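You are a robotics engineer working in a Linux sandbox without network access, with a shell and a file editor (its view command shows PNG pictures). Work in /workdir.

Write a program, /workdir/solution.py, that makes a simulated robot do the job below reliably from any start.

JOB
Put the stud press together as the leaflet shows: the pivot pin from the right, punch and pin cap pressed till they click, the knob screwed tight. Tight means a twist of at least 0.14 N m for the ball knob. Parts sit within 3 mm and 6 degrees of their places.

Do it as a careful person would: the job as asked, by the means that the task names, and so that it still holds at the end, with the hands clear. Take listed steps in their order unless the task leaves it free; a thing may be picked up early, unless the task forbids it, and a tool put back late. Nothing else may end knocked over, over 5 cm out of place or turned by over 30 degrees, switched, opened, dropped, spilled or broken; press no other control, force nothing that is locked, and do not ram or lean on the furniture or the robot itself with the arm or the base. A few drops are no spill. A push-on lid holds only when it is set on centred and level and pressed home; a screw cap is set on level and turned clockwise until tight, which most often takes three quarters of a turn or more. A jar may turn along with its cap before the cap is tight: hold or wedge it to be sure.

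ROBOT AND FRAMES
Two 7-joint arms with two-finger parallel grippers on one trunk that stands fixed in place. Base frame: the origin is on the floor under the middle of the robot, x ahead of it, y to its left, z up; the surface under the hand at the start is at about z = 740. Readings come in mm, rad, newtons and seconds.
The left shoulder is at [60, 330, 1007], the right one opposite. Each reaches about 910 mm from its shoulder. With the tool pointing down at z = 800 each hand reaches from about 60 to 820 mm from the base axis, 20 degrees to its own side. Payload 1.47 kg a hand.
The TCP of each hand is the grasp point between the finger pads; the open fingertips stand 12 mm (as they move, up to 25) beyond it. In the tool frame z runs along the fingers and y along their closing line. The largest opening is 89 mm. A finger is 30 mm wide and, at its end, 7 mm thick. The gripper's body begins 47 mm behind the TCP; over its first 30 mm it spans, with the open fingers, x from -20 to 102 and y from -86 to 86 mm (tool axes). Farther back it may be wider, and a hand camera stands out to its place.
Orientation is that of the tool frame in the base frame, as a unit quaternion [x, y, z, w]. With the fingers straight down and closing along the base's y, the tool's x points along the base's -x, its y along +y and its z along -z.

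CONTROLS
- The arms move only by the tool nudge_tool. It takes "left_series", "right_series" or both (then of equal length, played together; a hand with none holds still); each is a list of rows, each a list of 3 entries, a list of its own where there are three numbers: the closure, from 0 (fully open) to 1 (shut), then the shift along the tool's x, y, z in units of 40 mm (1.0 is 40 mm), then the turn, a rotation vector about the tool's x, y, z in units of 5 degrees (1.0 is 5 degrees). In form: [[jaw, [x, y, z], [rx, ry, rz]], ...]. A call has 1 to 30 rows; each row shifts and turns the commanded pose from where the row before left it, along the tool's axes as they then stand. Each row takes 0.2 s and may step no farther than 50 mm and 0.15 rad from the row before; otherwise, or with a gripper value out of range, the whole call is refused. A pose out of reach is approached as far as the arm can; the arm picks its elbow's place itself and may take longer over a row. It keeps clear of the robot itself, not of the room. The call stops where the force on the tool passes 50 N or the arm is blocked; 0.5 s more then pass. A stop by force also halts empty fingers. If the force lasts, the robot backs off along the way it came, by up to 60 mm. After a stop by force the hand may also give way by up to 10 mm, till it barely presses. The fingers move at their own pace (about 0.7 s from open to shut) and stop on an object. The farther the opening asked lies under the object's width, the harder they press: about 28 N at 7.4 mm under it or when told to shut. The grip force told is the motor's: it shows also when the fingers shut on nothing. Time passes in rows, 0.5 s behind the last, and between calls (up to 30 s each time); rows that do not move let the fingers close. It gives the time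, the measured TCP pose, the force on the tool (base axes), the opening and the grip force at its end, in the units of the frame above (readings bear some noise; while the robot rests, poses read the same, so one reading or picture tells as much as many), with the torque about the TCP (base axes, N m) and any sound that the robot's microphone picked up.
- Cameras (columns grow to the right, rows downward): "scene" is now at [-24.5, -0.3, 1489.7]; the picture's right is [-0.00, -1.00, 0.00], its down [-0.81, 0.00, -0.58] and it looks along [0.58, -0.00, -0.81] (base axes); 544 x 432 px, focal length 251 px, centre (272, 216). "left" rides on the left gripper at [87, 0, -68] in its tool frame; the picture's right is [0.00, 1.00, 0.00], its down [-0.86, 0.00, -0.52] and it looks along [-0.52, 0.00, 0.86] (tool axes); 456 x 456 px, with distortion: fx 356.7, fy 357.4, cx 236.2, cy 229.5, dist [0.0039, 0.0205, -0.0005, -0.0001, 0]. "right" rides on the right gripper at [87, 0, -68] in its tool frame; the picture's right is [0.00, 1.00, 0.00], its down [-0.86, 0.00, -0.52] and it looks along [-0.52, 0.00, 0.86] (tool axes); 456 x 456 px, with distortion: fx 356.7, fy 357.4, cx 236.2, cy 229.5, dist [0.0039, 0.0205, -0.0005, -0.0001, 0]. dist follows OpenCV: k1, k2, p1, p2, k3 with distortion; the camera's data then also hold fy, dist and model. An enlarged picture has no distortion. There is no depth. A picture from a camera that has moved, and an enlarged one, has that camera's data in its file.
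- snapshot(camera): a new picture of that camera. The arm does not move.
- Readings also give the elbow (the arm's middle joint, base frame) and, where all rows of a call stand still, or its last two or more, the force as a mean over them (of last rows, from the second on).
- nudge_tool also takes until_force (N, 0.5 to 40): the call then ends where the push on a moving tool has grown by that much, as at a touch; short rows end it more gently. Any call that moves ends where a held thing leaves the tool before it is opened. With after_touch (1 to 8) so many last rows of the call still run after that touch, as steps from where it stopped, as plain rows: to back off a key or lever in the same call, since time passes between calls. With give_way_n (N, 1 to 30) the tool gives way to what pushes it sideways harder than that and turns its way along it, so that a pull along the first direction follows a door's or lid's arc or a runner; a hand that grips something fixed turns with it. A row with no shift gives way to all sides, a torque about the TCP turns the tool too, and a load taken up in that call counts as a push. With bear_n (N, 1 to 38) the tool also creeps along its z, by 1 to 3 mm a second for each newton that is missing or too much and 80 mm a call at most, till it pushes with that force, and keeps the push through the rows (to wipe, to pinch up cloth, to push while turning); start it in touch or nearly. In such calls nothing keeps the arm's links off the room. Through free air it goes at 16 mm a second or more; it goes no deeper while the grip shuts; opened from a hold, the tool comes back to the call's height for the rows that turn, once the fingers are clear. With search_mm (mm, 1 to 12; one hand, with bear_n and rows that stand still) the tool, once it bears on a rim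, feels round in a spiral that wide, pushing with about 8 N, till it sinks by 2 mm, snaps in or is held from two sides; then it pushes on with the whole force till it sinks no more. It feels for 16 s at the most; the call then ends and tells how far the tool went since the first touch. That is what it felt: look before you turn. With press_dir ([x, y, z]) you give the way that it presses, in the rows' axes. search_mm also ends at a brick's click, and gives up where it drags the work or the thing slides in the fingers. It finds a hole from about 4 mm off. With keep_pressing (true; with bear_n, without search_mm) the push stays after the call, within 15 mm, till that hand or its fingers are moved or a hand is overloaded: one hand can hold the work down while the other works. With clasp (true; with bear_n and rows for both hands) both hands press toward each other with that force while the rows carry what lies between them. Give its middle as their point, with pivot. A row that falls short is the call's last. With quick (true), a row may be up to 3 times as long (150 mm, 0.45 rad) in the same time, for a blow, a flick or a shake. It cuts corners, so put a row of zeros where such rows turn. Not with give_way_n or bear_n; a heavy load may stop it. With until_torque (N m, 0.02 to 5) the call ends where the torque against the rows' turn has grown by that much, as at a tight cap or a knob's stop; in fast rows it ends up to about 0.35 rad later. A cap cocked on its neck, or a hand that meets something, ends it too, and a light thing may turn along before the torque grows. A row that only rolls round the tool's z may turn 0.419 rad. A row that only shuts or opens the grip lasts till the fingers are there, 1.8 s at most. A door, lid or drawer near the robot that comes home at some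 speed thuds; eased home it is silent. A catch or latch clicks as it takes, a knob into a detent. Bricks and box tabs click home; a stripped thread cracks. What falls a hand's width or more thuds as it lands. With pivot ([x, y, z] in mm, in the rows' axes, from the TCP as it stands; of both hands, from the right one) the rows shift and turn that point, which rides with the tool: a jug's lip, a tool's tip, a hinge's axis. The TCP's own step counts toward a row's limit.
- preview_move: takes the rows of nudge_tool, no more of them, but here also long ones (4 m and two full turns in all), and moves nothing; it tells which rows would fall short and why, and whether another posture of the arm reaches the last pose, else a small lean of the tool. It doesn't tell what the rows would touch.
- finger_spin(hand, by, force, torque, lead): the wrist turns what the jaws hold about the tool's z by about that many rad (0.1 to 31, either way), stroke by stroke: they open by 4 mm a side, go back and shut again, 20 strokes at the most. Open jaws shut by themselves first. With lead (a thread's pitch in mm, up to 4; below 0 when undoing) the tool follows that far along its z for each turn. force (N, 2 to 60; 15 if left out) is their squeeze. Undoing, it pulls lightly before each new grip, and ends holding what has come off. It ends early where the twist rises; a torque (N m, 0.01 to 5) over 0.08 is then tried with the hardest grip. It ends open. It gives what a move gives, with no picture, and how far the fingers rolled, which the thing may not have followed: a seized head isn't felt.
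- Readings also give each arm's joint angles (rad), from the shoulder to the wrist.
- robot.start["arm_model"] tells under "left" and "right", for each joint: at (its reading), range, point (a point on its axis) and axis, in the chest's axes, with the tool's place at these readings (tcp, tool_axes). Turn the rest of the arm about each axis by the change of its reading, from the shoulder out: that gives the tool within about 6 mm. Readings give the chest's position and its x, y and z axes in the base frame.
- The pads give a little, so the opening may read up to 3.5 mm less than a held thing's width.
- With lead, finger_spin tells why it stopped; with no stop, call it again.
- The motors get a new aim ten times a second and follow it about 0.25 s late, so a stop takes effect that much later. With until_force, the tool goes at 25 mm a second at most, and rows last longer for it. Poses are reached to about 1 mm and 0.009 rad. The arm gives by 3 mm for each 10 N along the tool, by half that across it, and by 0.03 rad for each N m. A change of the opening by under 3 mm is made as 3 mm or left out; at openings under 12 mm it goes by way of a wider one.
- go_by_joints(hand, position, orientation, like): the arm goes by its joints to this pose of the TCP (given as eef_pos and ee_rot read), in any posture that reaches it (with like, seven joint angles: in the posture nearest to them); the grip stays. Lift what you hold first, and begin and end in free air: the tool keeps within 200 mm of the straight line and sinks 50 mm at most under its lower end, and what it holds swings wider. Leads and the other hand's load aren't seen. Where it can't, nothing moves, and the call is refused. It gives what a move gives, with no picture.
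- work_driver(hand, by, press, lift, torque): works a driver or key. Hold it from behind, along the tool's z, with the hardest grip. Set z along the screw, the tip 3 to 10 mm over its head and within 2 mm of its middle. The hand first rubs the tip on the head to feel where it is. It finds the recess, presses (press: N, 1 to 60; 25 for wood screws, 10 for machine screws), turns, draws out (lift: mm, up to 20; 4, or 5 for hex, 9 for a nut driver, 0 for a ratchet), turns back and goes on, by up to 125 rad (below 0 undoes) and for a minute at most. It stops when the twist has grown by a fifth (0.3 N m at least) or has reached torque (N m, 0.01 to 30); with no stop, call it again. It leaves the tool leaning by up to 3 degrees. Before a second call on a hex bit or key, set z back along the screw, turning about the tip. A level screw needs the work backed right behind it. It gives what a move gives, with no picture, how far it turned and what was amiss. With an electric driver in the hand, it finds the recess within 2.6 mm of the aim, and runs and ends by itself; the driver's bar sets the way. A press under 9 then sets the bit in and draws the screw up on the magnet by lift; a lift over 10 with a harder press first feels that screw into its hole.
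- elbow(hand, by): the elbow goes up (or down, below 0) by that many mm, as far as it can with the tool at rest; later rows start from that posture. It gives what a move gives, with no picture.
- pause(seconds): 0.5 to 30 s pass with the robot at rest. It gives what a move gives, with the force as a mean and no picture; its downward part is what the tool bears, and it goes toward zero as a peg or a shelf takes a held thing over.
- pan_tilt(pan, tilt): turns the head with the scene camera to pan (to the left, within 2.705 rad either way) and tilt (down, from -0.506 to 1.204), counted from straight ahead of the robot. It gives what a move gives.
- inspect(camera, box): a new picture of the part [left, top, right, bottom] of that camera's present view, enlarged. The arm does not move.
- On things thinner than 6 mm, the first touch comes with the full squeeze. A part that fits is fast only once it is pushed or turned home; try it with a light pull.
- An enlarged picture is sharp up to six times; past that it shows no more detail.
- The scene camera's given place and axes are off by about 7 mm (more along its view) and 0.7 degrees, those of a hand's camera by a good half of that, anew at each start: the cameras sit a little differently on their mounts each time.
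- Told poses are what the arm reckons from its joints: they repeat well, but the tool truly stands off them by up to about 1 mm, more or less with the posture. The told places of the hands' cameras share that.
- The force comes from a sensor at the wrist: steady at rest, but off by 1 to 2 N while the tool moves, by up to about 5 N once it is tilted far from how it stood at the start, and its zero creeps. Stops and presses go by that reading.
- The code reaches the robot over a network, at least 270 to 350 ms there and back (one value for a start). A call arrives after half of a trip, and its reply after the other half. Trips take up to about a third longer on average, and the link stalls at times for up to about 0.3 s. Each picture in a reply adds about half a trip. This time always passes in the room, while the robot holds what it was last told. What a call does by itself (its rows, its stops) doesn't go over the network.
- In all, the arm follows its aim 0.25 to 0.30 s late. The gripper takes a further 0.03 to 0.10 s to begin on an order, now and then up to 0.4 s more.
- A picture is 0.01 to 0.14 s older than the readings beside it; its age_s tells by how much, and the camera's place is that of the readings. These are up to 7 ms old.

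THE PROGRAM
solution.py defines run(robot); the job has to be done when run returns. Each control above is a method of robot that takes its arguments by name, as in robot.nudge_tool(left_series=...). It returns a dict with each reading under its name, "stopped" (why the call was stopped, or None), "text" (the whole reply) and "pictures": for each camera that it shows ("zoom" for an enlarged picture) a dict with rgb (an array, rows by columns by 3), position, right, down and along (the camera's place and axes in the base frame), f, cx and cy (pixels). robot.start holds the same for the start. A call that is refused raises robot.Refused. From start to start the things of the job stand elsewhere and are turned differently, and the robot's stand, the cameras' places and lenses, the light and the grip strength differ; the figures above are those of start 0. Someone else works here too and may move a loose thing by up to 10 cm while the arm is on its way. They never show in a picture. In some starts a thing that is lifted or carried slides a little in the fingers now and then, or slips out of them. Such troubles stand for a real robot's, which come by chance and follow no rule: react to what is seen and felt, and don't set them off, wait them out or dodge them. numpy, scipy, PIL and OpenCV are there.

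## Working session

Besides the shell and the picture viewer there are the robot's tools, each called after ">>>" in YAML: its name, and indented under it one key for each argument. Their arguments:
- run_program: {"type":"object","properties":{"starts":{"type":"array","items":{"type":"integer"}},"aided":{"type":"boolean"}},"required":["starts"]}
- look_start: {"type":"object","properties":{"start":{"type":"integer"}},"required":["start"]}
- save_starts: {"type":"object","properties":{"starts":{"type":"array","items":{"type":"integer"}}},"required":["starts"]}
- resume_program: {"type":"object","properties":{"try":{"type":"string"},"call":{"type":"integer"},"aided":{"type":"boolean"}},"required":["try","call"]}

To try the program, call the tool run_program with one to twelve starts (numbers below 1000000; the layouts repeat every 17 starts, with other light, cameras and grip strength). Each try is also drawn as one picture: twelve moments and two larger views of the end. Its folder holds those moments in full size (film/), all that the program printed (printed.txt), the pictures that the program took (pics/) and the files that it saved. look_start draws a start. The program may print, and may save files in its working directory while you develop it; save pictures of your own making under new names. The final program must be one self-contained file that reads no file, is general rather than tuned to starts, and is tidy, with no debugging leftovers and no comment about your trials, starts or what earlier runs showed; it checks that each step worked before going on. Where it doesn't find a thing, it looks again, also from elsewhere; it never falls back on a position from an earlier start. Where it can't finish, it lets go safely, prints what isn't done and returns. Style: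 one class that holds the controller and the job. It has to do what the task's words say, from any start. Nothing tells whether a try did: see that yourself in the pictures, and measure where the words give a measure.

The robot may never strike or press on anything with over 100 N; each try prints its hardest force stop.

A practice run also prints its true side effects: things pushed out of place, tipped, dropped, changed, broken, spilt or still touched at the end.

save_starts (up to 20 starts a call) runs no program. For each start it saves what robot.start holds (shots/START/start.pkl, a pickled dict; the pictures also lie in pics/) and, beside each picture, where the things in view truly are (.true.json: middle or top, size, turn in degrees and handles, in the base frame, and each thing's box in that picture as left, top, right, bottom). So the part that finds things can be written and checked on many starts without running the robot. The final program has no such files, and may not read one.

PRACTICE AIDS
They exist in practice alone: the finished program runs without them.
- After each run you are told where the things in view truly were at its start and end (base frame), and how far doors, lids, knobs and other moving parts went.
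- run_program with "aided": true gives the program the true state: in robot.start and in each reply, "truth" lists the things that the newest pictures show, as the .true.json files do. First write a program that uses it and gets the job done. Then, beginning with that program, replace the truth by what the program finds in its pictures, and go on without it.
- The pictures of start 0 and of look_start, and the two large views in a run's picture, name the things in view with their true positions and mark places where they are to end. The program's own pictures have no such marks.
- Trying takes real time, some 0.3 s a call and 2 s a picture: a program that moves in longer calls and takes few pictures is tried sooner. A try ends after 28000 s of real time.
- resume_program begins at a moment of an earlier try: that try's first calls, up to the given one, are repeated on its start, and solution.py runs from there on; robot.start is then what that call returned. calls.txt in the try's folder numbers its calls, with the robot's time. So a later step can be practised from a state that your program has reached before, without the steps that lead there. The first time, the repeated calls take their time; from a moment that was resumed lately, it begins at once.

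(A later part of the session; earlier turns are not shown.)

```bash
cd /workdir && ls && wc -l src/* && cat dev/build.sh
```

```text
__pycache__
dev
m1.png
m2.png
pics
runs
shots
solution.py
src
src_ctx5
src_ctx8
start0
tools_list.py
  399 src/a_geom.py
  329 src/b_arm.py
  437 src/c_eye.py
  463 src/d_job.py
 1628 total
#!/bin/bash
# dev build: sources + dev helpers + given experiment
cd /workdir; cat src/[a-y]_*.py dev/devbase.py "$@" > solution.py; python3 -m py_compile solution.py
```

```bash
cd /workdir && cat src/a_geom.py
```

```text
"""Assembles the stud press from its leaflet with two arms.

Lengths are in mm.  Everything is planned in the station frame: its origin lies on the board's
top, where the ram's axis meets it at the start, x points from the lever's knob to the fork, y to the left, z up.
A part's own z axis is the way in which it is pushed home.
"""
import collections
import itertools
from types import SimpleNamespace

import cv2
import numpy as np
from numpy.linalg import inv, norm
from scipy.optimize import least_squares
from scipy.spatial import ConvexHull
from scipy.spatial.transform import Rotation


# ---------------------------------------------------------------- geometry

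def pose(at=(0, 0, 0), turn=(0, 0, 0)):
    """A 4x4 pose from a position and a rotation vector in degrees, or a stack of such poses."""
    out = np.zeros(np.broadcast_shapes(np.shape(at), np.shape(turn))[:-1] + (4, 4))
    out[..., :3, :3] = Rotation.from_rotvec(np.radians(turn)).as_matrix()
    out[..., :3, 3], out[..., 3, 3] = at, 1
    return out


def carry(frame, points):
    """Points moved by one pose, or by each pose of a stack."""
    return points @ np.swapaxes(frame[..., :3, :3], -1, -2) + (
        frame[:3, 3] if frame.ndim == 2 else frame[:, None, :3, 3])


def unit(vector):
    return np.asarray(vector, float) / np.maximum(norm(vector, axis=-1, keepdims=True), 1e-9)


def angle(a, b):
    """The angle between two directions, in degrees."""
    return np.degrees(np.arccos(np.clip(unit(a) @ unit(b), -1, 1)))


def realigned(old, new):
    """A round part's new pose, spun about its axis so that it differs least from the old one."""
    turn = unit(np.cross(old[:3, 2], new[:3, 2])) * angle(old[:3, 2], new[:3, 2])
    return pose(new[:3, 3], turn) @ pose(-old[:3, 3]) @ old


def box(x, y, z, frame=np.eye(4), fillet=0.0):
    ends = np.array([x, y, z], float)
    return 'box', frame @ pose(ends.mean(1)), np.r_[abs(ends[:, 1] - ends[:, 0]) / 2, fillet]


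def lathe(profile, frame=np.eye(4)):
    """A body of revolution about z; its profile lists (z, radius) with z rising on the outside."""
    return 'lathe', frame, np.array(profile, float)


def hull(corners):
    """The convex body with these corners."""
    return 'hull', np.eye(4), ConvexHull(corners)


def moved(things, frame):
    return [(kind, frame @ at, data) for kind, at, data in things]


def solids(shapes, frame=np.eye(4)):
    """Shapes as boxes and cylinders: (kind, pose, half sizes)."""
    out = []
    for kind, at, data in shapes:
        if kind == 'hull':
            kind, at, data = box(*zip(data.min_bound, data.max_bound), at)
        if kind == 'box':
            out.append((kind, frame @ at, data[:3]))
            continue
        for (z0, r0), (z1, r1) in zip(data, data[1:]):
            if z1 > z0 and min(r0, r1) > 0:
                middle = frame @ at
                middle[:3, 3] += middle[:3, 2] * (z0 + z1) / 2
                out.append(('cylinder', middle, np.array([min(r0, r1)] * 2 + [(z1 - z0) / 2])))
    return out


def distance(points, things, far=80.0):
    """The signed distance of each point from the nearest solid, up to far."""
    flat = points.reshape(-1, 3).astype(np.float32)
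    out = np.full(len(flat), far, np.float32)
    low, high = flat.min(0) - far, flat.max(0) + far
    for kind, at, half in things:
        reach = abs(at[:3, :3]) @ half
        if (at[:3, 3] + reach < low).any() or (at[:3, 3] - reach > high).any():
            continue
        at = at.astype(np.float32)
        x, y, z = abs(at[:3, :3].T @ flat.T - (at[:3, 3] @ at[:3, :3])[:, None])
        if kind == 'ball':
            np.minimum(out, np.sqrt(x * x + y * y + z * z) - float(half[0]), out=out)
            continue
        if kind == 'cylinder':
            x = np.sqrt(x * x + y * y)
            y = np.full_like(x, -far)
        x, y, z = x - float(half[0]), y - float(half[1]), z - float(half[2])
        outside = np.sqrt(np.maximum(x, 0) ** 2 + np.maximum(y, 0) ** 2 + np.maximum(z, 0) ** 2)
        np.minimum(out, outside + np.minimum(np.maximum(np.maximum(x, y), z), 0), out=out)
    return out.reshape(points.shape[:-1])


def skin(things, step):
    """Points on the surfaces of solids, about step apart."""
    out = []
    for kind, at, half in things:
        axes = [np.linspace(-h, h, int(2 * h / step) + 2) for h in half]
        if kind == 'box':
            grid = np.stack(np.meshgrid(*axes), -1).reshape(-1, 3)
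            grid = grid[np.isclose(abs(grid), half).any(1)]
        else:
            round_ = np.linspace(0, 2 * np.pi, max(8, int(6.3 * half[0] / step)), endpoint=False)
            grid = np.array([[half[0] * np.cos(a), half[0] * np.sin(a), z] for a in round_ for z in axes[2]])
        out.append(carry(at, grid))
    return np.vstack(out)


def cover(points, eye, things, shrink=0.3):
    """The share of the way from each point to the eye at which it leaves the last solid; 0 if it is free."""
    out = np.zeros(len(points))
    for kind, at, half in things:
        start = (points - at[:3, 3]) @ at[:3, :3]
        ray = (eye - at[:3, 3]) @ at[:3, :3] - start + 1e-7
        size = half - np.minimum(shrink, half / 2)
        low, high = (-size - start) / ray, (size - start) / ray
        near, far = np.minimum(low, high), np.maximum(low, high)
        if kind != 'box':
            n = 2 if kind == 'cylinder' else 3
            a, b = (ray[:, :n] ** 2).sum(1), (start[:, :n] * ray[:, :n]).sum(1)
            root = np.sqrt(np.maximum(b * b - a * ((start[:, :n] ** 2).sum(1) - size[0] ** 2), 0))
            near[:, :n], far[:, :n] = ((-b - root) / a)[:, None], ((-b + root) / a)[:, None]
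        far = np.minimum(far.min(1), 1)
        out = np.maximum(out, far * (near.max(1) < far))
    return out


def outline(shapes, eye, step):
    """Points and tangents of the edges and silhouettes that the shapes show to the eye."""
    points, tangents = [np.zeros((0, 3))], [np.zeros((0, 3))]

    def line(at, a, b):
        count = int(norm(b - a) / step + 0.7)
        share = (np.arange(count)[:, None] + 0.5) / max(count, 1)
        points.append(carry(at, a + share * (b - a)))
        tangents.append(np.tile(at[:3, :3] @ unit(b - a), (count, 1)))

    for kind, at, data in shapes:
        local = (eye - at[:3, 3]) @ at[:3, :3]
        if kind == 'hull':
            for (face, corner), beside in np.ndenumerate(data.neighbors):
                planes = data.equations[[face, beside]]
                if face < beside and angle(*planes[:, :3]) > 1 and (planes @ np.r_[local, 1]).max() > 0:
                    line(at, *data.points[np.delete(data.simplices[face], corner)])
            continue
        if kind == 'box':
            core, fillet = data[:3] - data[3], data[3]
            for axis, one, two in itertools.product(range(3), (-1, 1), (-1, 1)):
                sign, along = np.roll([0, one, two], axis), np.eye(3)[axis]
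                facing = (sign * local > data[:3]).sum()
                if facing:
                    out = unit(sign if facing == 2 else np.cross(along, local - sign * core))
                    middle = sign * core + out * np.sign(out @ sign) * fillet
                    line(at, middle - along * core, middle + along * core)
            continue
        slopes = unit(np.diff(data, axis=0))
        for i, (z, r) in enumerate(data):
            faces = slopes[max(i - 1, 0):i + 1]
            turn = np.linspace(0, 2 * np.pi, int(6.3 * r / step), endpoint=False)
            out = np.c_[np.cos(turn), np.sin(turn), 0 * turn]
            rim = out * r + [0, 0, z]
            front = [((out * dz - [0, 0, dr]) * (local - rim)).sum(1) > 0 for dz, dr in faces]
            smooth = len(faces) == 2 and faces[0] @ faces[1] > 0.9
            seen = front[0] ^ front[-1] if smooth else front[0] | front[-1]
            points.append(carry(at, rim[seen]))
            tangents.append(np.c_[-out[:, 1], out[:, 0], 0 * turn][seen] @ at[:3, :3].T)
        for (z0, r0), (z1, r1) in zip(data, data[1:]):
            if z1 - z0 > 2:
                cosine = (r0 + (r1 - r0) / (z1 - z0) * (local[2] - z0)) / max(norm(local[:2]), 1e-6)
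                for side in (-1, 1) if abs(cosine) < 1 else ():
                    turn = np.arctan2(local[1], local[0]) + side * np.arccos(cosine)
                    out = np.array([np.cos(turn), np.sin(turn), 0])
                    line(at, out * r0 + [0, 0, z0], out * r1 + [0, 0, z1])
    points, tangents = np.vstack(points), np.vstack(tangents)
    seen = cover(points, eye, solids(shapes), 1.2) == 0
    return points[seen], tangents[seen]


def fingertip(width):
    """How far the fingertips stand beyond the TCP at this opening."""
    return np.sqrt(55 ** 2 - (width / 2 - 9) ** 2) - 30.3


def gripper(width):
    """The two pads, and the rest of the hand, in the tool frame."""
    tip, half = fingertip(width), width / 2
    pads, rest = [], [
        box((-21, 25), (-52, 52), (-85, -46)), box((-38, 38), (-52, 52), (-165, -85)),
        box((-54, -28), (-21, 21), (-118, -80)), box((70, 109), (-13, 13), (-100, -60)),
        box((38, 88), (-6, 6), (-128, -85))]
    knuckle = 51 + 0.39 * width
    for s in (-1, 1):
        pads.append(box((-15.5, 15.5), (s * half, s * (half + 6.5)), (tip - 39, tip)))
        rest += [box((-8, 8), (s * (half + 6.5), s * (half + 13)), (tip - 39, tip - 7)),
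                 box((-14, 14), (s * half, s * (half + 19)), (-48, tip - 39)),
                 box((-7, 7), (s * (half + 19), s * knuckle), (-50 - 0.35 * width, tip - 54))]
    return pads, rest


def pointing(at, along, camera):
    """A tool pose from the fingers' direction and the side on which the camera is to ride."""
    out, across = pose(at), unit(np.cross(along, camera))
    out[:3, :3] = np.c_[np.cross(across, unit(along)), across, unit(along)]
    return out


def grasp(tilt, x, z, along=0.0):
    """A part's pose in the tool frame: the point along its axis lies at x, z between the pads."""
    return pose((x, 0, z), (0, tilt, 0)) @ pose((0, 0, -along))


# ---------------------------------------------------------------- pictures

def picture(camera, data, arms=()):
    """A view: one picture with its camera's data, the arms as they stood, and room for derived maps."""
    told = pose(data['position'])
    told[:3, :3] = Rotation.from_matrix(np.c_[data['right'], data['down'], data['along']]).as_matrix()
    rgb = cv2.GaussianBlur(np.array(data['rgb'], np.float32), (0, 0), 0.8) + 2
    return SimpleNamespace(
        camera=camera, arms=arms, told=told, rgb=rgb, image=np.sqrt(rgb * (120 / np.median(rgb))) * 16, maps={},
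        f=float(data['f']), centre=np.array([data['cx'], data['cy']], np.float32) - 0.5, size=np.array(rgb.shape[1::-1]))


def project(view, points):
    return points[..., :2] / np.maximum(points[..., 2:], 1) * view.f + view.centre


def inside(view, pixels, margin=0):
    return ((pixels > margin) & (pixels < view.size - 1 - margin)).all(-1)


def sample(view, values, pixels):
    """A map's values at some pixels; the map's border stands for all that lies outside."""
    x, y = (np.clip(pixels[..., i] + 0.5, 0, view.size[i] - 1).astype(np.int32) for i in (0, 1))
    return values.reshape((-1,) + values.shape[2:]).take(y * view.size[0] + x, axis=0)


def edge_map(view, blur):
    """The edges' directions as doubled angles, spread over about blur pixels."""
    blur = 1.5 ** round(np.log(np.clip(blur, 0.7, 25)) / np.log(1.5))
    if 'edges' not in view.maps:
        x, y = (cv2.Sobel(view.image, -1, i, 1 - i, scale=1 / 8) for i in (1, 0))
        xx, yy, xy = (x * x).sum(2), (y * y).sum(2), (x * y).sum(2)
        view.maps['edges'] = np.dstack([yy - xx, -2 * xy]) / (cv2.dilate(xx + yy, np.ones((3, 3))) + 25)[..., None]
    if blur not in view.maps:
        near, wide = (cv2.GaussianBlur(view.maps['edges'], (0, 0), blur * k) for k in (1, 3))
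        spread = (near - 0.6 * wide) * 1.3 * np.hypot(1, blur)
        spread /= np.maximum(norm(spread, axis=2, keepdims=True), 1)
        spread[[0, -1]] = spread[:, [0, -1]] = 0
        view.maps[blur] = spread.astype(np.float32)
    return view.maps[blur]


def tint_map(view, colour, white):
    """How much each pixel looks like a colour, from 0 to 1."""
    key = colour, *white
    if key not in view.maps:
        r, g, b = np.log(view.rgb / white).transpose(2, 0, 1)
        sign = {'red': r - g - 0.55, 'green': np.minimum(g - r - 0.12, g - b + 0.1),
                'yellow': np.minimum(g - b - 0.68, g - r + 0.6), 'white': np.minimum(b + 0.7, b - r + 0.65),
                'black': np.minimum(-0.45 - g, 0.25 - abs(r - g)),
                'steel': np.minimum(0.27 - abs(r - g - 0.07), g - b + 0.15)}[colour]
        view.maps[key] = cv2.GaussianBlur(np.clip(sign * 5 + 0.5, 0, 1), (0, 0), 1.5)
    return view.maps[key]


def nearest_edges(view, pixels, normals, reach):
    """How far along its normal each pixel lies from an edge, and how clear that edge is."""
    steps = np.arange(-reach - 1, reach + 1.1, 0.5)
    profile = 0
    for aside in (-2, 0, 2):
        at = pixels[:, None] + normals[:, None] * steps[:, None] + normals[:, None, ::-1] * [aside, -aside]
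        profile += cv2.remap(view.image, at.astype(np.float32), None, cv2.INTER_CUBIC,
                             borderMode=cv2.BORDER_REPLICATE) / 3
    slope = norm(profile[:, 2:] - profile[:, :-2], axis=2)
    before, here, after, steps = slope[:, :-2], slope[:, 1:-1], slope[:, 2:], steps[2:-2]
    peaks = (here >= before) * (here > after) * np.minimum(here, 12)
    best = np.arange(len(pixels)), (peaks * np.exp(-1.4 * (steps / reach) ** 2)).argmax(1)
    bend = np.minimum(before - 2 * here + after, -1e-6)
    return steps[best[1]] + np.clip(0.25 * (before - after)[best] / bend[best], -0.5, 0.5), peaks[best] / 12


# ---------------------------------------------------------------- the press and its parts

UP, DOWN = np.array([0.0, 0.0, 1.0]), (180, 0, 0)
SIDE = {'left': 1, 'right': -1}
TABLE, PLINTH, HOLDER = -9.0, 21.0, 41.2
PIVOT, LEVER_ARM, CHEEK = np.array([37.8, 0.0, 204.9]), 165.0, 14.6
WOOD = np.array([1.2, 1.0, 0.62])
CAMERA = pose((87, 0, -68), (0, -31.16, 0)) @ pose(turn=(0, 0, 90))

FRAME = [
    lathe([(36.7, 17.9), (52.1, 17.9), (52.1, 5.8)]),
    lathe([(121.8, 0), (121.8, 17.9), (158.5, 17.9), (158.5, 10.8)]),
    box((21.7, 55.7), (6.1, CHEEK), (157.5, 217.4), fillet=1.2),
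    box((21.7, 55.7), (-CHEEK, -6.1), (157.5, 217.4), fillet=1.2),
    lathe([(CHEEK, 4.1), (CHEEK, 0)], pose(PIVOT, (90, 0, 0))),
    lathe([(CHEEK, 4.1), (CHEEK, 0)], pose(PIVOT, (-90, 0, 0)))]
BOARD = [box((-45, 115), (-211, -179), (0, HOLDER), fillet=0.5),
         box((-135, 144.7), (-244.4, 244.4), (TABLE, 0), fillet=1.8)]
CASTING = [
    box((-105, 125), (-55.2, 55.2), (0, PLINTH), fillet=4.5), box((-28, 110), (-37, 37), (PLINTH, 36.7)),
    box((14, 62), (-14, 14), (123, 157)), box((55, 88), (-14, 14), (100, 146)),
    box((62, 103), (-14, 14), (36, 112)), box((52, 62), (-14, 14), (36, 46)),
    box((29.7, 55.7), (-6.1, 6.1), (157, 194.2)), box((48.7, 55.7), (-6.1, 6.1), (194.2, 210))]
RING = [lathe([(0, 18.5), (4.3, 18.5), (4.3, 13.3)], pose((77.8, 122.6, 0)))]
LEAFLET = [box((0, 1), (-210, 210), (0, 297), pose((-96, 0, 0), (0, 26.8, 0))), box((-50, 97), (-210, 210), (0, 80)),
           box((0, 80), (-210, 210), (80, 180))]
BENCH = [box((-260, 700), (-1500, 1500), (-100, TABLE))]
NEIGHBOURS = [
    box((-185, 285), (-522, -268), (TABLE, 32)), box((-170, 270), (-505, -290), (TABLE, 62)),
    box((-90, 125), (282, 478), (TABLE, 36)), box((20, 200), (-800, -560), (TABLE, 90)),
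    box((230, 700), (-1200, -520), (TABLE, 280))]

SHAPES = {
    'die': [lathe([(-12, 0), (-12, 11.3), (-11.3, 12), (0, 12), (0, 6), (10.5, 6), (12, 4.6), (12, 0)])],
    'spring': [lathe([(-26, 11), (-26, 13), (0, 13), (0, 11)])],
    'ram': [lathe([(-10, 0), (-10, 13), (-9, 14), (0, 14), (0, 9.5), (84.5, 9.5), (86, 8), (86, 4.4)])],
    'punch': [lathe([(-14, 0), (-10.8, 8.9), (0, 8.9), (0, 4), (10, 4), (11, 3), (11, 0)])],
    'lever': [hull([(x, y, s * z) for x, z in ((-9.9, 1.5), (-8.9, 4.6), (-6, 10), (LEVER_ARM - 10, 10))
                    for y in (-6, 6) for s in (-1, 1)]),
              lathe([(-22, 0), (-22, 3), (-21, 4), (-10, 4), (-10, 10.3), (-8.3, 12), (10, 12), (10, 0)],
                    pose((LEVER_ARM, 0, 0))),
              lathe([(6, 4.2), (6, 0)], pose(turn=(90, 0, 0))), lathe([(6, 4.2), (6, 0)], pose(turn=(-90, 0, 0)))],
    'pin': [lathe([(-13.3, 0), (-13.3, 9), (-12.3, 10), (0, 10), (0, 4), (30, 4), (30, 3), (40, 3), (40, 0)])],
    'cap': [lathe([(-15, 0), (-15, 7), (-13, 9), (0, 9), (0, 3.5)])],
    'knob': [lathe([(-22 - 17 * np.cos(a), 17 * np.sin(a)) for a in np.radians(range(0, 141, 20))]
                   + [(0, 11), (0, 4)])]}
COILS = [lathe([(z + dz, r) for z in np.linspace(-25, -1, 6) for dz, r in ((-0.9, 11.5), (0, 13), (0.9, 11.5))])]
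SOCKETS = {'die': pose((-20, -195, HOLDER), DOWN), 'punch': pose((35, -195, HOLDER), DOWN),
           'pin': pose((90, -195, HOLDER), DOWN)}
GOALS = {
    'die': pose((0, 0, 52.1), DOWN), 'spring': pose((0, 0, 158.5), DOWN), 'ram': pose((0, 0, 184.5), DOWN),
    'punch': pose((0, 0, 98.5)), 'lever': pose(PIVOT, (0, 180, 0)),
    'pin': pose(PIVOT - [0, CHEEK, 0], (-90, 0, 0)), 'cap': pose(PIVOT + [0, CHEEK, 0], (90, 0, 0)),
    'knob': pose(PIVOT + [-LEVER_ARM, 0, 10], DOWN)}
HOVER = {'die': 17, 'spring': 10, 'ram': 92, 'punch': -3.5, 'lever': 30, 'pin': 46, 'cap': 16, 'knob': 18}
WATCHED = {'die': [(0, 0, 8), (0, 0, -3)], 'spring': [(0, 0, -2), (0, 0, -13)], 'ram': [(0, 0, 15), (0, 0, 80)],
           'punch': [(0, 0, 6)], 'lever': [(25, 0, -10), (60, 0, 0)], 'pin': [(0, 0, -3)], 'cap': [(0, 0, -3)],
           'knob': [(0, 0, -3), (0, 0, -12)]}
SPARE = 12       # how much wider than a part the fingers open on their way to it
ARM_MARGIN = 30  # the room that the robot demands between its arms
PARKED = np.array([1.5, -1.3, -0.65, 2.0, -0.8, 2.2, -2.35])  # either arm's joints, with its elbow out
TWIST = 0.2      # N m with which the knob is tightened
# Grips as (the part's pose in the tool frame, its width there), the preferred ones first.  A part can be
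# fitted from a grip on its head; a grip on its stem serves to pass it to the other hand the right way round.
HEAD_GRIPS = {
    'die': [(grasp(-70, -20.2, 16), 24), (grasp(-80, -18.7, 15), 24), (grasp(-90, -17, 15), 24), (grasp(0, 0, 26.5), 24),
            (grasp(-60, -17, 20), 24), (grasp(60, 17, 20), 24), (grasp(90, 17, 16), 24)],
    'spring': [(grasp(0, x, 32), 26) for x in (0, -8, 8)]
              + [(grasp(tilt * s, 18 * s, z), 26) for tilt, z in ((90, 16), (70, 21)) for s in (-1, 1)],
    'ram': [(grasp(0, 0, 25.5), 28)],
    'punch': [(grasp(90, 18, 17.5), 17.6), (grasp(0, 0, 26.5), 17.6), (grasp(-90, -18, 17.5), 17.6)]
             + [(grasp(65 * s, 16 * s, 21), 17.6) for s in (-1, 1)],
    'lever': [(pose((-s * x, 0, 17), (0, 0, 90 - 90 * s)), 12) for x in (75, 105, 130) for s in (-1, 1)]
             + [(pose((-x, 0, 20), (90 * s, 0, 0)), 20) for x in (90, 120) for s in (-1, 1)],
    'pin': [(grasp(0, 0, 26.5), 20)] + [(grasp(tilt * s, 17.5 * s, 17.5), 20) for tilt in (80, 90) for s in (-1, 1)],
    'cap': [(grasp(0, x, z), 18) for x in (0, -9, 9, -12, 12) for z in (31.5, 27)]
           + [(grasp(90 * s, 17.5 * s, 18.5), 18) for s in (-1, 1)],
    'knob': [(grasp(0, x, 13, -22), 34) for x in (0, -8, 8)]}
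STEM_GRIPS = {
    'die': [(grasp(180, 0, 26.5), 12)],
    'ram': [(grasp(180, 0, 0, 86), 19)]
           + [(grasp(tilt * s, 0, z, along), 19) for tilt, z, along in ((87, 16, 36), (87, 16, 55), (135, 8, 68)) for s in (-1, 1)],
    'punch': [(grasp(180, 0, 26.5), 8)],
    'pin': [(grasp(180, 0, 0, 40), 8)],
    'cap': [(grasp(180, x, 18.5), 18) for x in (0, -9, 9)],
    'knob': [(grasp(-tilt, x, 16, -22), 34) for tilt in (40, 50) for x in (0, -6)]}

# What the eye goes by: shapes, colour, points that have this colour, and the tilts at which a thing rests.
LOOKS = {
    'press': (FRAME + BOARD + CASTING[:1] + RING, 'green', [(0, 0, 140), (20, 0, 36), (40, 10, 180)], [0]),
    'frame': (FRAME + CASTING[:1], 'green', [(0, 0, 140), (20, 0, 36), (40, 10, 180)], [0]),
    'leaflet': (LEAFLET[:1], 'white', [(-78, y, 10) for y in (-200, -100, 0, 100, 200)], [0]),
    'lever': (SHAPES['lever'], 'red', [(x, 0, 0) for x in (10, 60, 110, 150)], [180, 90, -90]),
    'knob': (SHAPES['knob'], 'black', [(0, 0, -22)], [180, 107]),
    'cap': (SHAPES['cap'], 'yellow', [(6, 0, -8), (-3, 5, -8), (-3, -5, -8)], [180, 0, 90]),
    'ram': (SHAPES['ram'], 'steel', [(0, 0, z) for z in (0, 25, 50, 77)], [0, 93, 65, 45, 180]),
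    'spring': (COILS, 'steel', [(0, 0, -13)], [180, 90]),
    'die': (SHAPES['die'], 'yellow', [(0, 0, -6), (0, 0, 6)], [0, 90, 120]),
    'punch': (SHAPES['punch'], 'black', [(0, 0, -6), (0, 0, 3)], [90, 115]),
    'pin': (SHAPES['pin'], 'steel', [(0, 0, -6), (0, 0, 20)], [0, 100])}
MIDDLES = {name: np.mean(look[2], 0) for name, look in LOOKS.items()}
ROUND = [name for name in SHAPES if name != 'lever']
```

```bash
cd /workdir && cat src/b_arm.py
```

```text
Plan = collections.namedtuple('Plan', 'cost path posture')


class StudPress:
    """The controller of the two arms and the assembly job."""

    def __init__(self, robot):
        self.robot = robot
        self.read = dict(robot.start)
        self.hands = ('left', 'right')
        self.rng = np.random.default_rng(1)
        self.jaw = dict.fromkeys(self.hands, 0.0)
        self.aim = {}       # the commanded tool poses in the base frame, where they are known
        self.plain = {camera: picture(camera, data) for camera, data in robot.start['pictures'].items()}
        self.station = dict.fromkeys(self.plain, pose((0, 0, 749)))  # as each arm or camera reckons it
        self.mount = dict.fromkeys(self.plain, np.eye(4))            # each camera's offset from its told place
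        self.white = {}     # what each camera makes of neutral grey
        self.sightings = {camera: [] for camera in self.mount}
        self.parts = {}     # the poses of the parts that no hand holds
        self.held = {}      # hand: (part, its pose in the tool frame)
        self.frame = np.eye(4)  # the pose of the press, which stands loose on its board
        self.goals = dict(GOALS)
        self.leaflet = []
        self.views = []     # pictures in which the loose parts still lie as they do now
        self.templates = {}
        self.latest = 'left'  # the hand that travelled last
        self.clicks = 0
        self.ready = False  # whether the press has been found and measured
        self.done = []

    # ------------------------------------------------------------ readings

    def call(self, control, **arguments):
        reply = getattr(self.robot, control)(**arguments)
        self.read.update(reply)
        self.clicks += 'snap' in reply['text'] or 'click' in reply['text']
        return reply

    def other(self, hand):
        return 'left' if hand == 'right' else 'right'

    def joints(self, hand):
        return np.array(self.read[hand + '_joint angles'], float)

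    def width(self, hand):
        return float(self.read[hand + '_grip_width'])

    def force(self, hand):
        return np.array(self.read[hand + '_ft_force']) @ self.station[hand][:3, :3]

    def tool(self, hand):
        told = np.eye(4)
        told[:3, :3] = Rotation.from_quat(self.read[hand + '_ee_rot']).as_matrix()
        told[:3, 3] = self.read[hand + '_eef_pos']
        return inv(self.station[hand]) @ told

    # ------------------------------------------------------------ kinematics

    def forward(self, hand, postures):
        """The tool's pose, and a point and the axis of each joint, for each posture."""
        model = self.robot.start['arm_model'][hand]
        chest = np.eye(4)
        chest[:3, :3], chest[:3, 3] = np.transpose(self.robot.start['chest axes']), self.robot.start['chest position']
        link = np.tile(inv(self.station[hand]) @ chest, (len(postures), 1, 1))
        points, axes = [], []
        for turn, point, axis in zip((postures - model['at']).T, np.array(model['point']), unit(model['axis'])):
            points.append(link[:, :3, :3] @ point + link[:, :3, 3])
            axes.append(link[:, :3, :3] @ axis)
            cross, turn = np.cross(np.eye(3), axis), turn[:, None, None]
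            joint = np.tile(np.eye(4), (len(postures), 1, 1))
            joint[:, :3, :3] += np.sin(turn) * cross + (1 - np.cos(turn)) * (cross @ cross)
            joint[:, :3, 3] = point - joint[:, :3, :3] @ point
            link = link @ joint
        tool = np.eye(4)
        tool[:3, :3], tool[:3, 3] = np.transpose(model['tool_axes']), model['tcp']
        return link @ tool, np.stack(points, 1), np.stack(axes, 1)

    def limits(self, hand):
        """Joint ranges that leave room for short straight moves and keep the arm off itself."""
        low, high = np.transpose(self.robot.start['arm_model'][hand]['range'])
        return low + [0.3, 0.3, 0.3, 0.4, 0.3, 0.35, 0.3], high - [0.3, 0.3, 0.3, 0.3, 0.3, 0.55, 0.3]

    def inverse(self, hand, targets, postures, rounds=30):
        """Postures near the given ones for these tool poses, and how freely each moves (0: missed)."""
        low, high = self.limits(hand)
        for _ in range(rounds):
            tools, points, axes = self.forward(hand, postures)
            turn = Rotation.from_matrix(targets[..., :3, :3] @ tools[:, :3, :3].transpose(0, 2, 1)).as_rotvec()
            error = np.c_[(targets[..., :3, 3] - tools[:, :3, 3]) / 300, turn]
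            jacobian = np.concatenate([np.cross(axes, tools[:, None, :3, 3] - points) / 300, axes], 2)
            square = jacobian.transpose(0, 2, 1) @ jacobian
            step = (jacobian @ np.linalg.solve(square + 1e-3 * np.eye(6), error[..., None]))[..., 0]
            step *= np.minimum(1, 0.6 / np.maximum(abs(step).max(1, keepdims=True), 1e-9))
            postures = np.clip(postures + step, low, high)
        return postures, np.sqrt(abs(np.linalg.eigvalsh(square)[:, 0])) * (norm(error, axis=1) < 4e-3)

    # ------------------------------------------------------------ clearances

    def links(self, hand, postures):
        """Balls that cover the arm from the shoulder to the flange, and the tool's pose."""
        tools, points, axes = self.forward(hand, postures)
        shoulder, upper, elbow, wrist, flange = (points[:, i] for i in (1, 2, 3, 5, 6))
        forearm = axes[:, 4] * ((wrist - elbow) * axes[:, 4]).sum(1, keepdims=True)
        back = tools[:, :3, 2]
        balls = [shoulder + (upper - shoulder) * s for s in (0.55, 0.8, 1)] + [elbow]
        balls += [wrist - forearm * s for s in (0.9, 0.75, 0.6, 0.45, 0.3, 0.15, 0)]
        balls += [wrist + axes[:, 5] * 30, wrist - axes[:, 5] * 30, flange - back * 90, flange - back * 45]
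        return np.stack(balls, 1), np.array([70.0] * 4 + [55] * 7 + [50, 50, 52, 46]), tools

    def body(self, hand, posture=None, margin=0):
        """An arm with its hand, as solids: as it stands, or in the given posture."""
        balls, radii, tools = self.links(hand, (self.joints(hand) if posture is None else posture)[None])
        tool = self.tool(hand) if posture is None else tools[0]
        out = [('ball', pose(at), np.full(3, radius + margin)) for at, radius in zip(balls[0], radii)]
        return out + solids(sum(gripper(self.width(hand)), []), tool)

    def holder(self, name):
        return next((hand for hand in self.held if self.held[hand][0] == name), None)

    def place(self, name):
        """A part's pose, wherever it is."""
        hand = self.holder(name)
        return self.tool(hand) @ self.held[hand][1] if hand else self.parts[name]

    def put(self, name, at):
        """Notes a part's pose, wherever it is."""
        hand = self.holder(name)
        if hand:
            self.held[hand] = name, inv(self.tool(hand)) @ at
        else:
            self.parts[name] = at

    def fixtures(self, without=()):
        """The press, the board and the parts on them, as solids."""
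        out = solids(FRAME + CASTING, self.frame) + solids(BOARD + RING)
        for name, at in self.parts.items():
            if name not in without:
                out += solids(SHAPES[name], at)
        return out

    def room(self, hand, without=(), alone=False, margin=ARM_MARGIN):
        """All that this hand has to keep off."""
        trunk = [lathe([(700, 70), (1010, 70)], pose((60, SIDE[hand] * 330, 0))),
                 lathe([(700, 80 + margin), (1080 + margin, 80 + margin)], pose((60, -SIDE[hand] * 330, 0)))]
        trunk += [lathe([(700, 50), (1550, 50)], pose((-40, 0, 0))), box((-200, 150), (-450, 450), (600, 760))]
        out = self.fixtures(without) + solids(BENCH + NEIGHBOURS + self.leaflet) + solids(trunk, inv(self.station[hand]))
        if len(self.parts) + len(self.held) < len(SHAPES):
            out += solids([box((-250, 300), (-300, 320), (TABLE, 100))])
        if not alone:
            out += self.body(self.other(hand), margin=margin)
            name = self.held.get(self.other(hand), [None])[0]
            if name and name not in without:
                out += solids(SHAPES[name], self.place(name))
        return out

    def hand_gap(self, tools, width, things, step=9):
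        """The hand's clearance at each tool pose; all but the pads count as 3 mm bigger."""
        pads, rest = gripper(width)
        pads, rest = skin(solids(pads), step * 0.7), np.vstack([skin(solids(rest[:5]), step * 2.2),
                                                               skin(solids(rest[5:]), step * 1.3)])
        return np.minimum(distance(carry(tools, pads), things, 40).min(1),
                          distance(carry(tools, rest), things, 43).min(1) - 3)

    def arm_gap(self, hand, postures, things):
        balls, radii, _ = self.links(hand, postures)
        return (distance(balls, things, 130) - radii).min(1)

    def travel_gap(self, hand, postures, things):
        """The least clearance of the arm, the hand and its load in each posture."""
        tools = self.forward(hand, postures)[0]
        gap = np.minimum(self.arm_gap(hand, postures, things), self.hand_gap(tools, self.width(hand), things, 15))
        if hand in self.held:
            name, grip = self.held[hand]
            gap = np.minimum(gap, distance(carry(tools, skin(solids(SHAPES[name], grip), 10)), things, 40).min(1))
        return gap

    # ------------------------------------------------------------ planning

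    def postures(self, hand, paths, things, seeds=20):
        """For each path of tool poses the best posture at its start and a cost (inf: none will do)."""
        paths = np.array(paths)
        now = self.joints(hand)
        low, high = self.limits(hand)
        starts = np.array([0.6, -0.1, -0.3, 1.9, 0, 1.2, 0]) + self.rng.uniform(-1, 1, (seeds, 7)) * [
            1.4, 0.8, 1.3, 0.4, 2.4, 0.8, 2.6]
        starts[0] = now
        which = np.repeat(np.arange(len(paths)), seeds)
        found, cost, first = np.tile(starts, (len(paths), 1)), np.zeros(len(which)), None
        for k in range(paths.shape[1]):
            before = found
            found, ease = self.inverse(hand, paths[which, k], before, 10 if k else 30)
            gap = self.arm_gap(hand, found, things)
            spare = np.minimum(found - low, high - found)
            cost += (np.maximum(0.35 - spare, 0).sum(1) * 3 + np.maximum(0.22 - ease, 0) * 12
                     + np.maximum(40 - gap, 0) / 30) / paths.shape[1]
            if k == 0:
                first = found
                across = self.forward(hand, found)[1][:, 5, 1] * -SIDE[hand]
                cost += norm(found - now, axis=1) * 0.12 + np.maximum(abs(found[:, 2]) - 1.4, 0) + np.maximum(across, 0) / 200
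            good = (ease > 0.07) & (gap > 8) & ((abs(found - before).max(1) < 0.8) | (k == 0))
            found, cost, first, which = found[good], cost[good], first[good], which[good]
            if not len(which):
                break
        best = [(np.inf, None)] * len(paths)
        for i in np.argsort(-cost):
            best[which[i]] = cost[i], first[i]
        return best

    def route(self, hand, goal, margin):
        """Postures that lead to the goal posture through free air, joined by straight joint moves."""
        things, start = self.room(hand, margin=margin), self.joints(hand)
        ends = np.array([start, goal])
        end_gaps, end_tools = self.travel_gap(hand, ends, things), self.forward(hand, ends)[0]

        def advance(a, b):
            """The last free posture on the way from a to b."""
            way = np.linspace(a, b, int(norm(b - a) / 0.05) + 3)
            need = np.minimum(22, (end_gaps - 1.5 + 25 * norm(way[:, None] - ends, axis=2)).min(1))
            for k in range(1, len(way), 12):
                tight = np.flatnonzero(self.travel_gap(hand, way[k:k + 12], things) < need[k:k + 12])
                if len(tight):
                    return way[max(k + tight[0] - 3, 0)]
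            return b

        def grow(tree, toward):
            branch = min(tree, key=lambda branch: norm((branch[-1] - toward) * [2, 2, 1.5, 1.5, 1, 1, 0.5]))
            reached = advance(branch[-1], toward)
            if reached is toward or norm(reached - branch[-1]) > 0.1:
                tree.append(branch + [reached])
            return reached is toward

        if advance(start, goal) is goal:
            return [goal]
        trees = [[[start]], [[goal]]]
        shifts = [(UP * up - tool[:3, 2] * back, tool) for up, back in ((0, 90), (70, 0), (120, 120), (160, 0), (260, 0))
                  for tool in end_tools]
        for k in range(900):
            tree = trees[k % 2]
            if k < len(shifts):
                toward = self.inverse(hand, pose(shifts[k][0]) @ shifts[k][1], ends[k % 2][None], 12)[0][0]
            else:
                near = tree[self.rng.integers(len(tree))][-1] if k % 3 else start + (goal - start) * self.rng.random()
                toward = np.clip(near + self.rng.normal(0, 0.55, 7), *self.limits(hand))
            size = len(tree)
            grow(tree, toward)
            if len(tree) > size and grow(trees[1 - k % 2], tree[-1][-1]):
                rest, way = trees[0][-1] + trees[1][-1][-2::-1], [start]
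                while len(rest) > 1:
                    skip = next((i for i in range(len(rest) - 1, 1, -1) if advance(rest[0], rest[i]) is rest[i]), 1)
                    rest = rest[skip:]
                    way.append(rest[0])
                return way[1:]
        raise RuntimeError(f'no free way for the {hand} arm')

    # ------------------------------------------------------------ moving

    def swing(self, hand, posture, target=None, splits=3):
        """One straight joint move; a long or refused one is halved.  Tells whether the robot made it."""
        start = self.joints(hand)
        if abs(posture - start).max() < 1.5:
            told = self.station[hand] @ (self.forward(hand, posture[None])[0][0] if target is None else target)
            try:
                reply = self.call('go_by_joints', hand=hand, position=told[:3, 3].tolist(), like=posture.tolist(),
                                  orientation=Rotation.from_matrix(told[:3, :3]).as_quat().tolist())
            except self.robot.Refused:
                splits -= 1
            else:
                self.aim[hand] = None if reply['stopped'] else told
                self.check_hold(hand)
                if reply['stopped']:
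                    raise RuntimeError(f"the {hand} arm was stopped: {reply['stopped']}")
                return True
        return (splits > 0 and self.swing(hand, (start + posture) / 2, None, splits)
                and self.swing(hand, posture, target, splits))

    def travel(self, hand, target, posture=None):
        """Takes the tool through free air to a pose; where the robot refuses, by a wider way."""
        self.latest = hand
        for margin in ARM_MARGIN + np.array([0, 25, 50]):
            if posture is None:
                posture = self.postures(hand, [[target]], self.room(hand, margin=margin), 60)[0][1]
            if posture is None:
                break
            way = self.route(hand, posture, margin)
            if all(self.swing(hand, via) for via in way[:-1]) and self.swing(hand, posture, target):
                return
        raise RuntimeError(f"the {hand} arm can't get to its place")

    def nudge(self, hand, rows, **options):
        reply = self.call('nudge_tool', **{hand + '_series': rows}, **options)
        if reply['stopped'] or 'bear_n' in options or 'give_way_n' in options:
            self.aim[hand] = None
        self.check_hold(hand)
        return reply

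    def slide(self, hand, target, step=20, **options):
        """Moves the tool straight to a pose; tells whether it got there unstopped."""
        start = self.tool(hand) if self.aim.get(hand) is None else inv(self.station[hand]) @ self.aim[hand]
        move = inv(start) @ target
        turn = Rotation.from_matrix(move[:3, :3]).as_rotvec(degrees=True)
        count = int(max(norm(move[:3, 3]) / step, norm(turn) / 5)) + 1
        rows = [[self.jaw[hand], (move[:3, 3] @ pose(turn=turn * i / count)[:3, :3] / count / 40).tolist(),
                 (turn / count / 5).tolist()] for i in range(count)]
        self.aim[hand] = self.station[hand] @ target
        return not any(self.nudge(hand, rows[i:i + 30], **options)['stopped'] for i in range(0, count, 30))

    def stay(self, hand, count=1, **options):
        """Rows that don't move."""
        return self.nudge(hand, [[self.jaw[hand], [0, 0, 0], [0, 0, 0]]] * count, **options)

    def check_hold(self, hand):
        if hand in self.held and self.width(hand) < 3:
            raise RuntimeError(f'the {self.held.pop(hand)[0]} slipped out')

    def open_to(self, hand, width):
        self.jaw[hand] = float(np.clip(1 - width / 89, 0, 1))
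        return self.stay(hand)

    def park(self, hand):
        """Takes an arm out of the other one's way and out of the head's view."""
        if abs(self.joints(hand) - PARKED).max() > 0.2:
            self.travel(hand, self.forward(hand, PARKED[None])[0][0], PARKED)

    def clear(self):
        """Parks both hands, the one that came last first."""
        for hand in self.latest, self.other(self.latest):
            self.park(hand)
```

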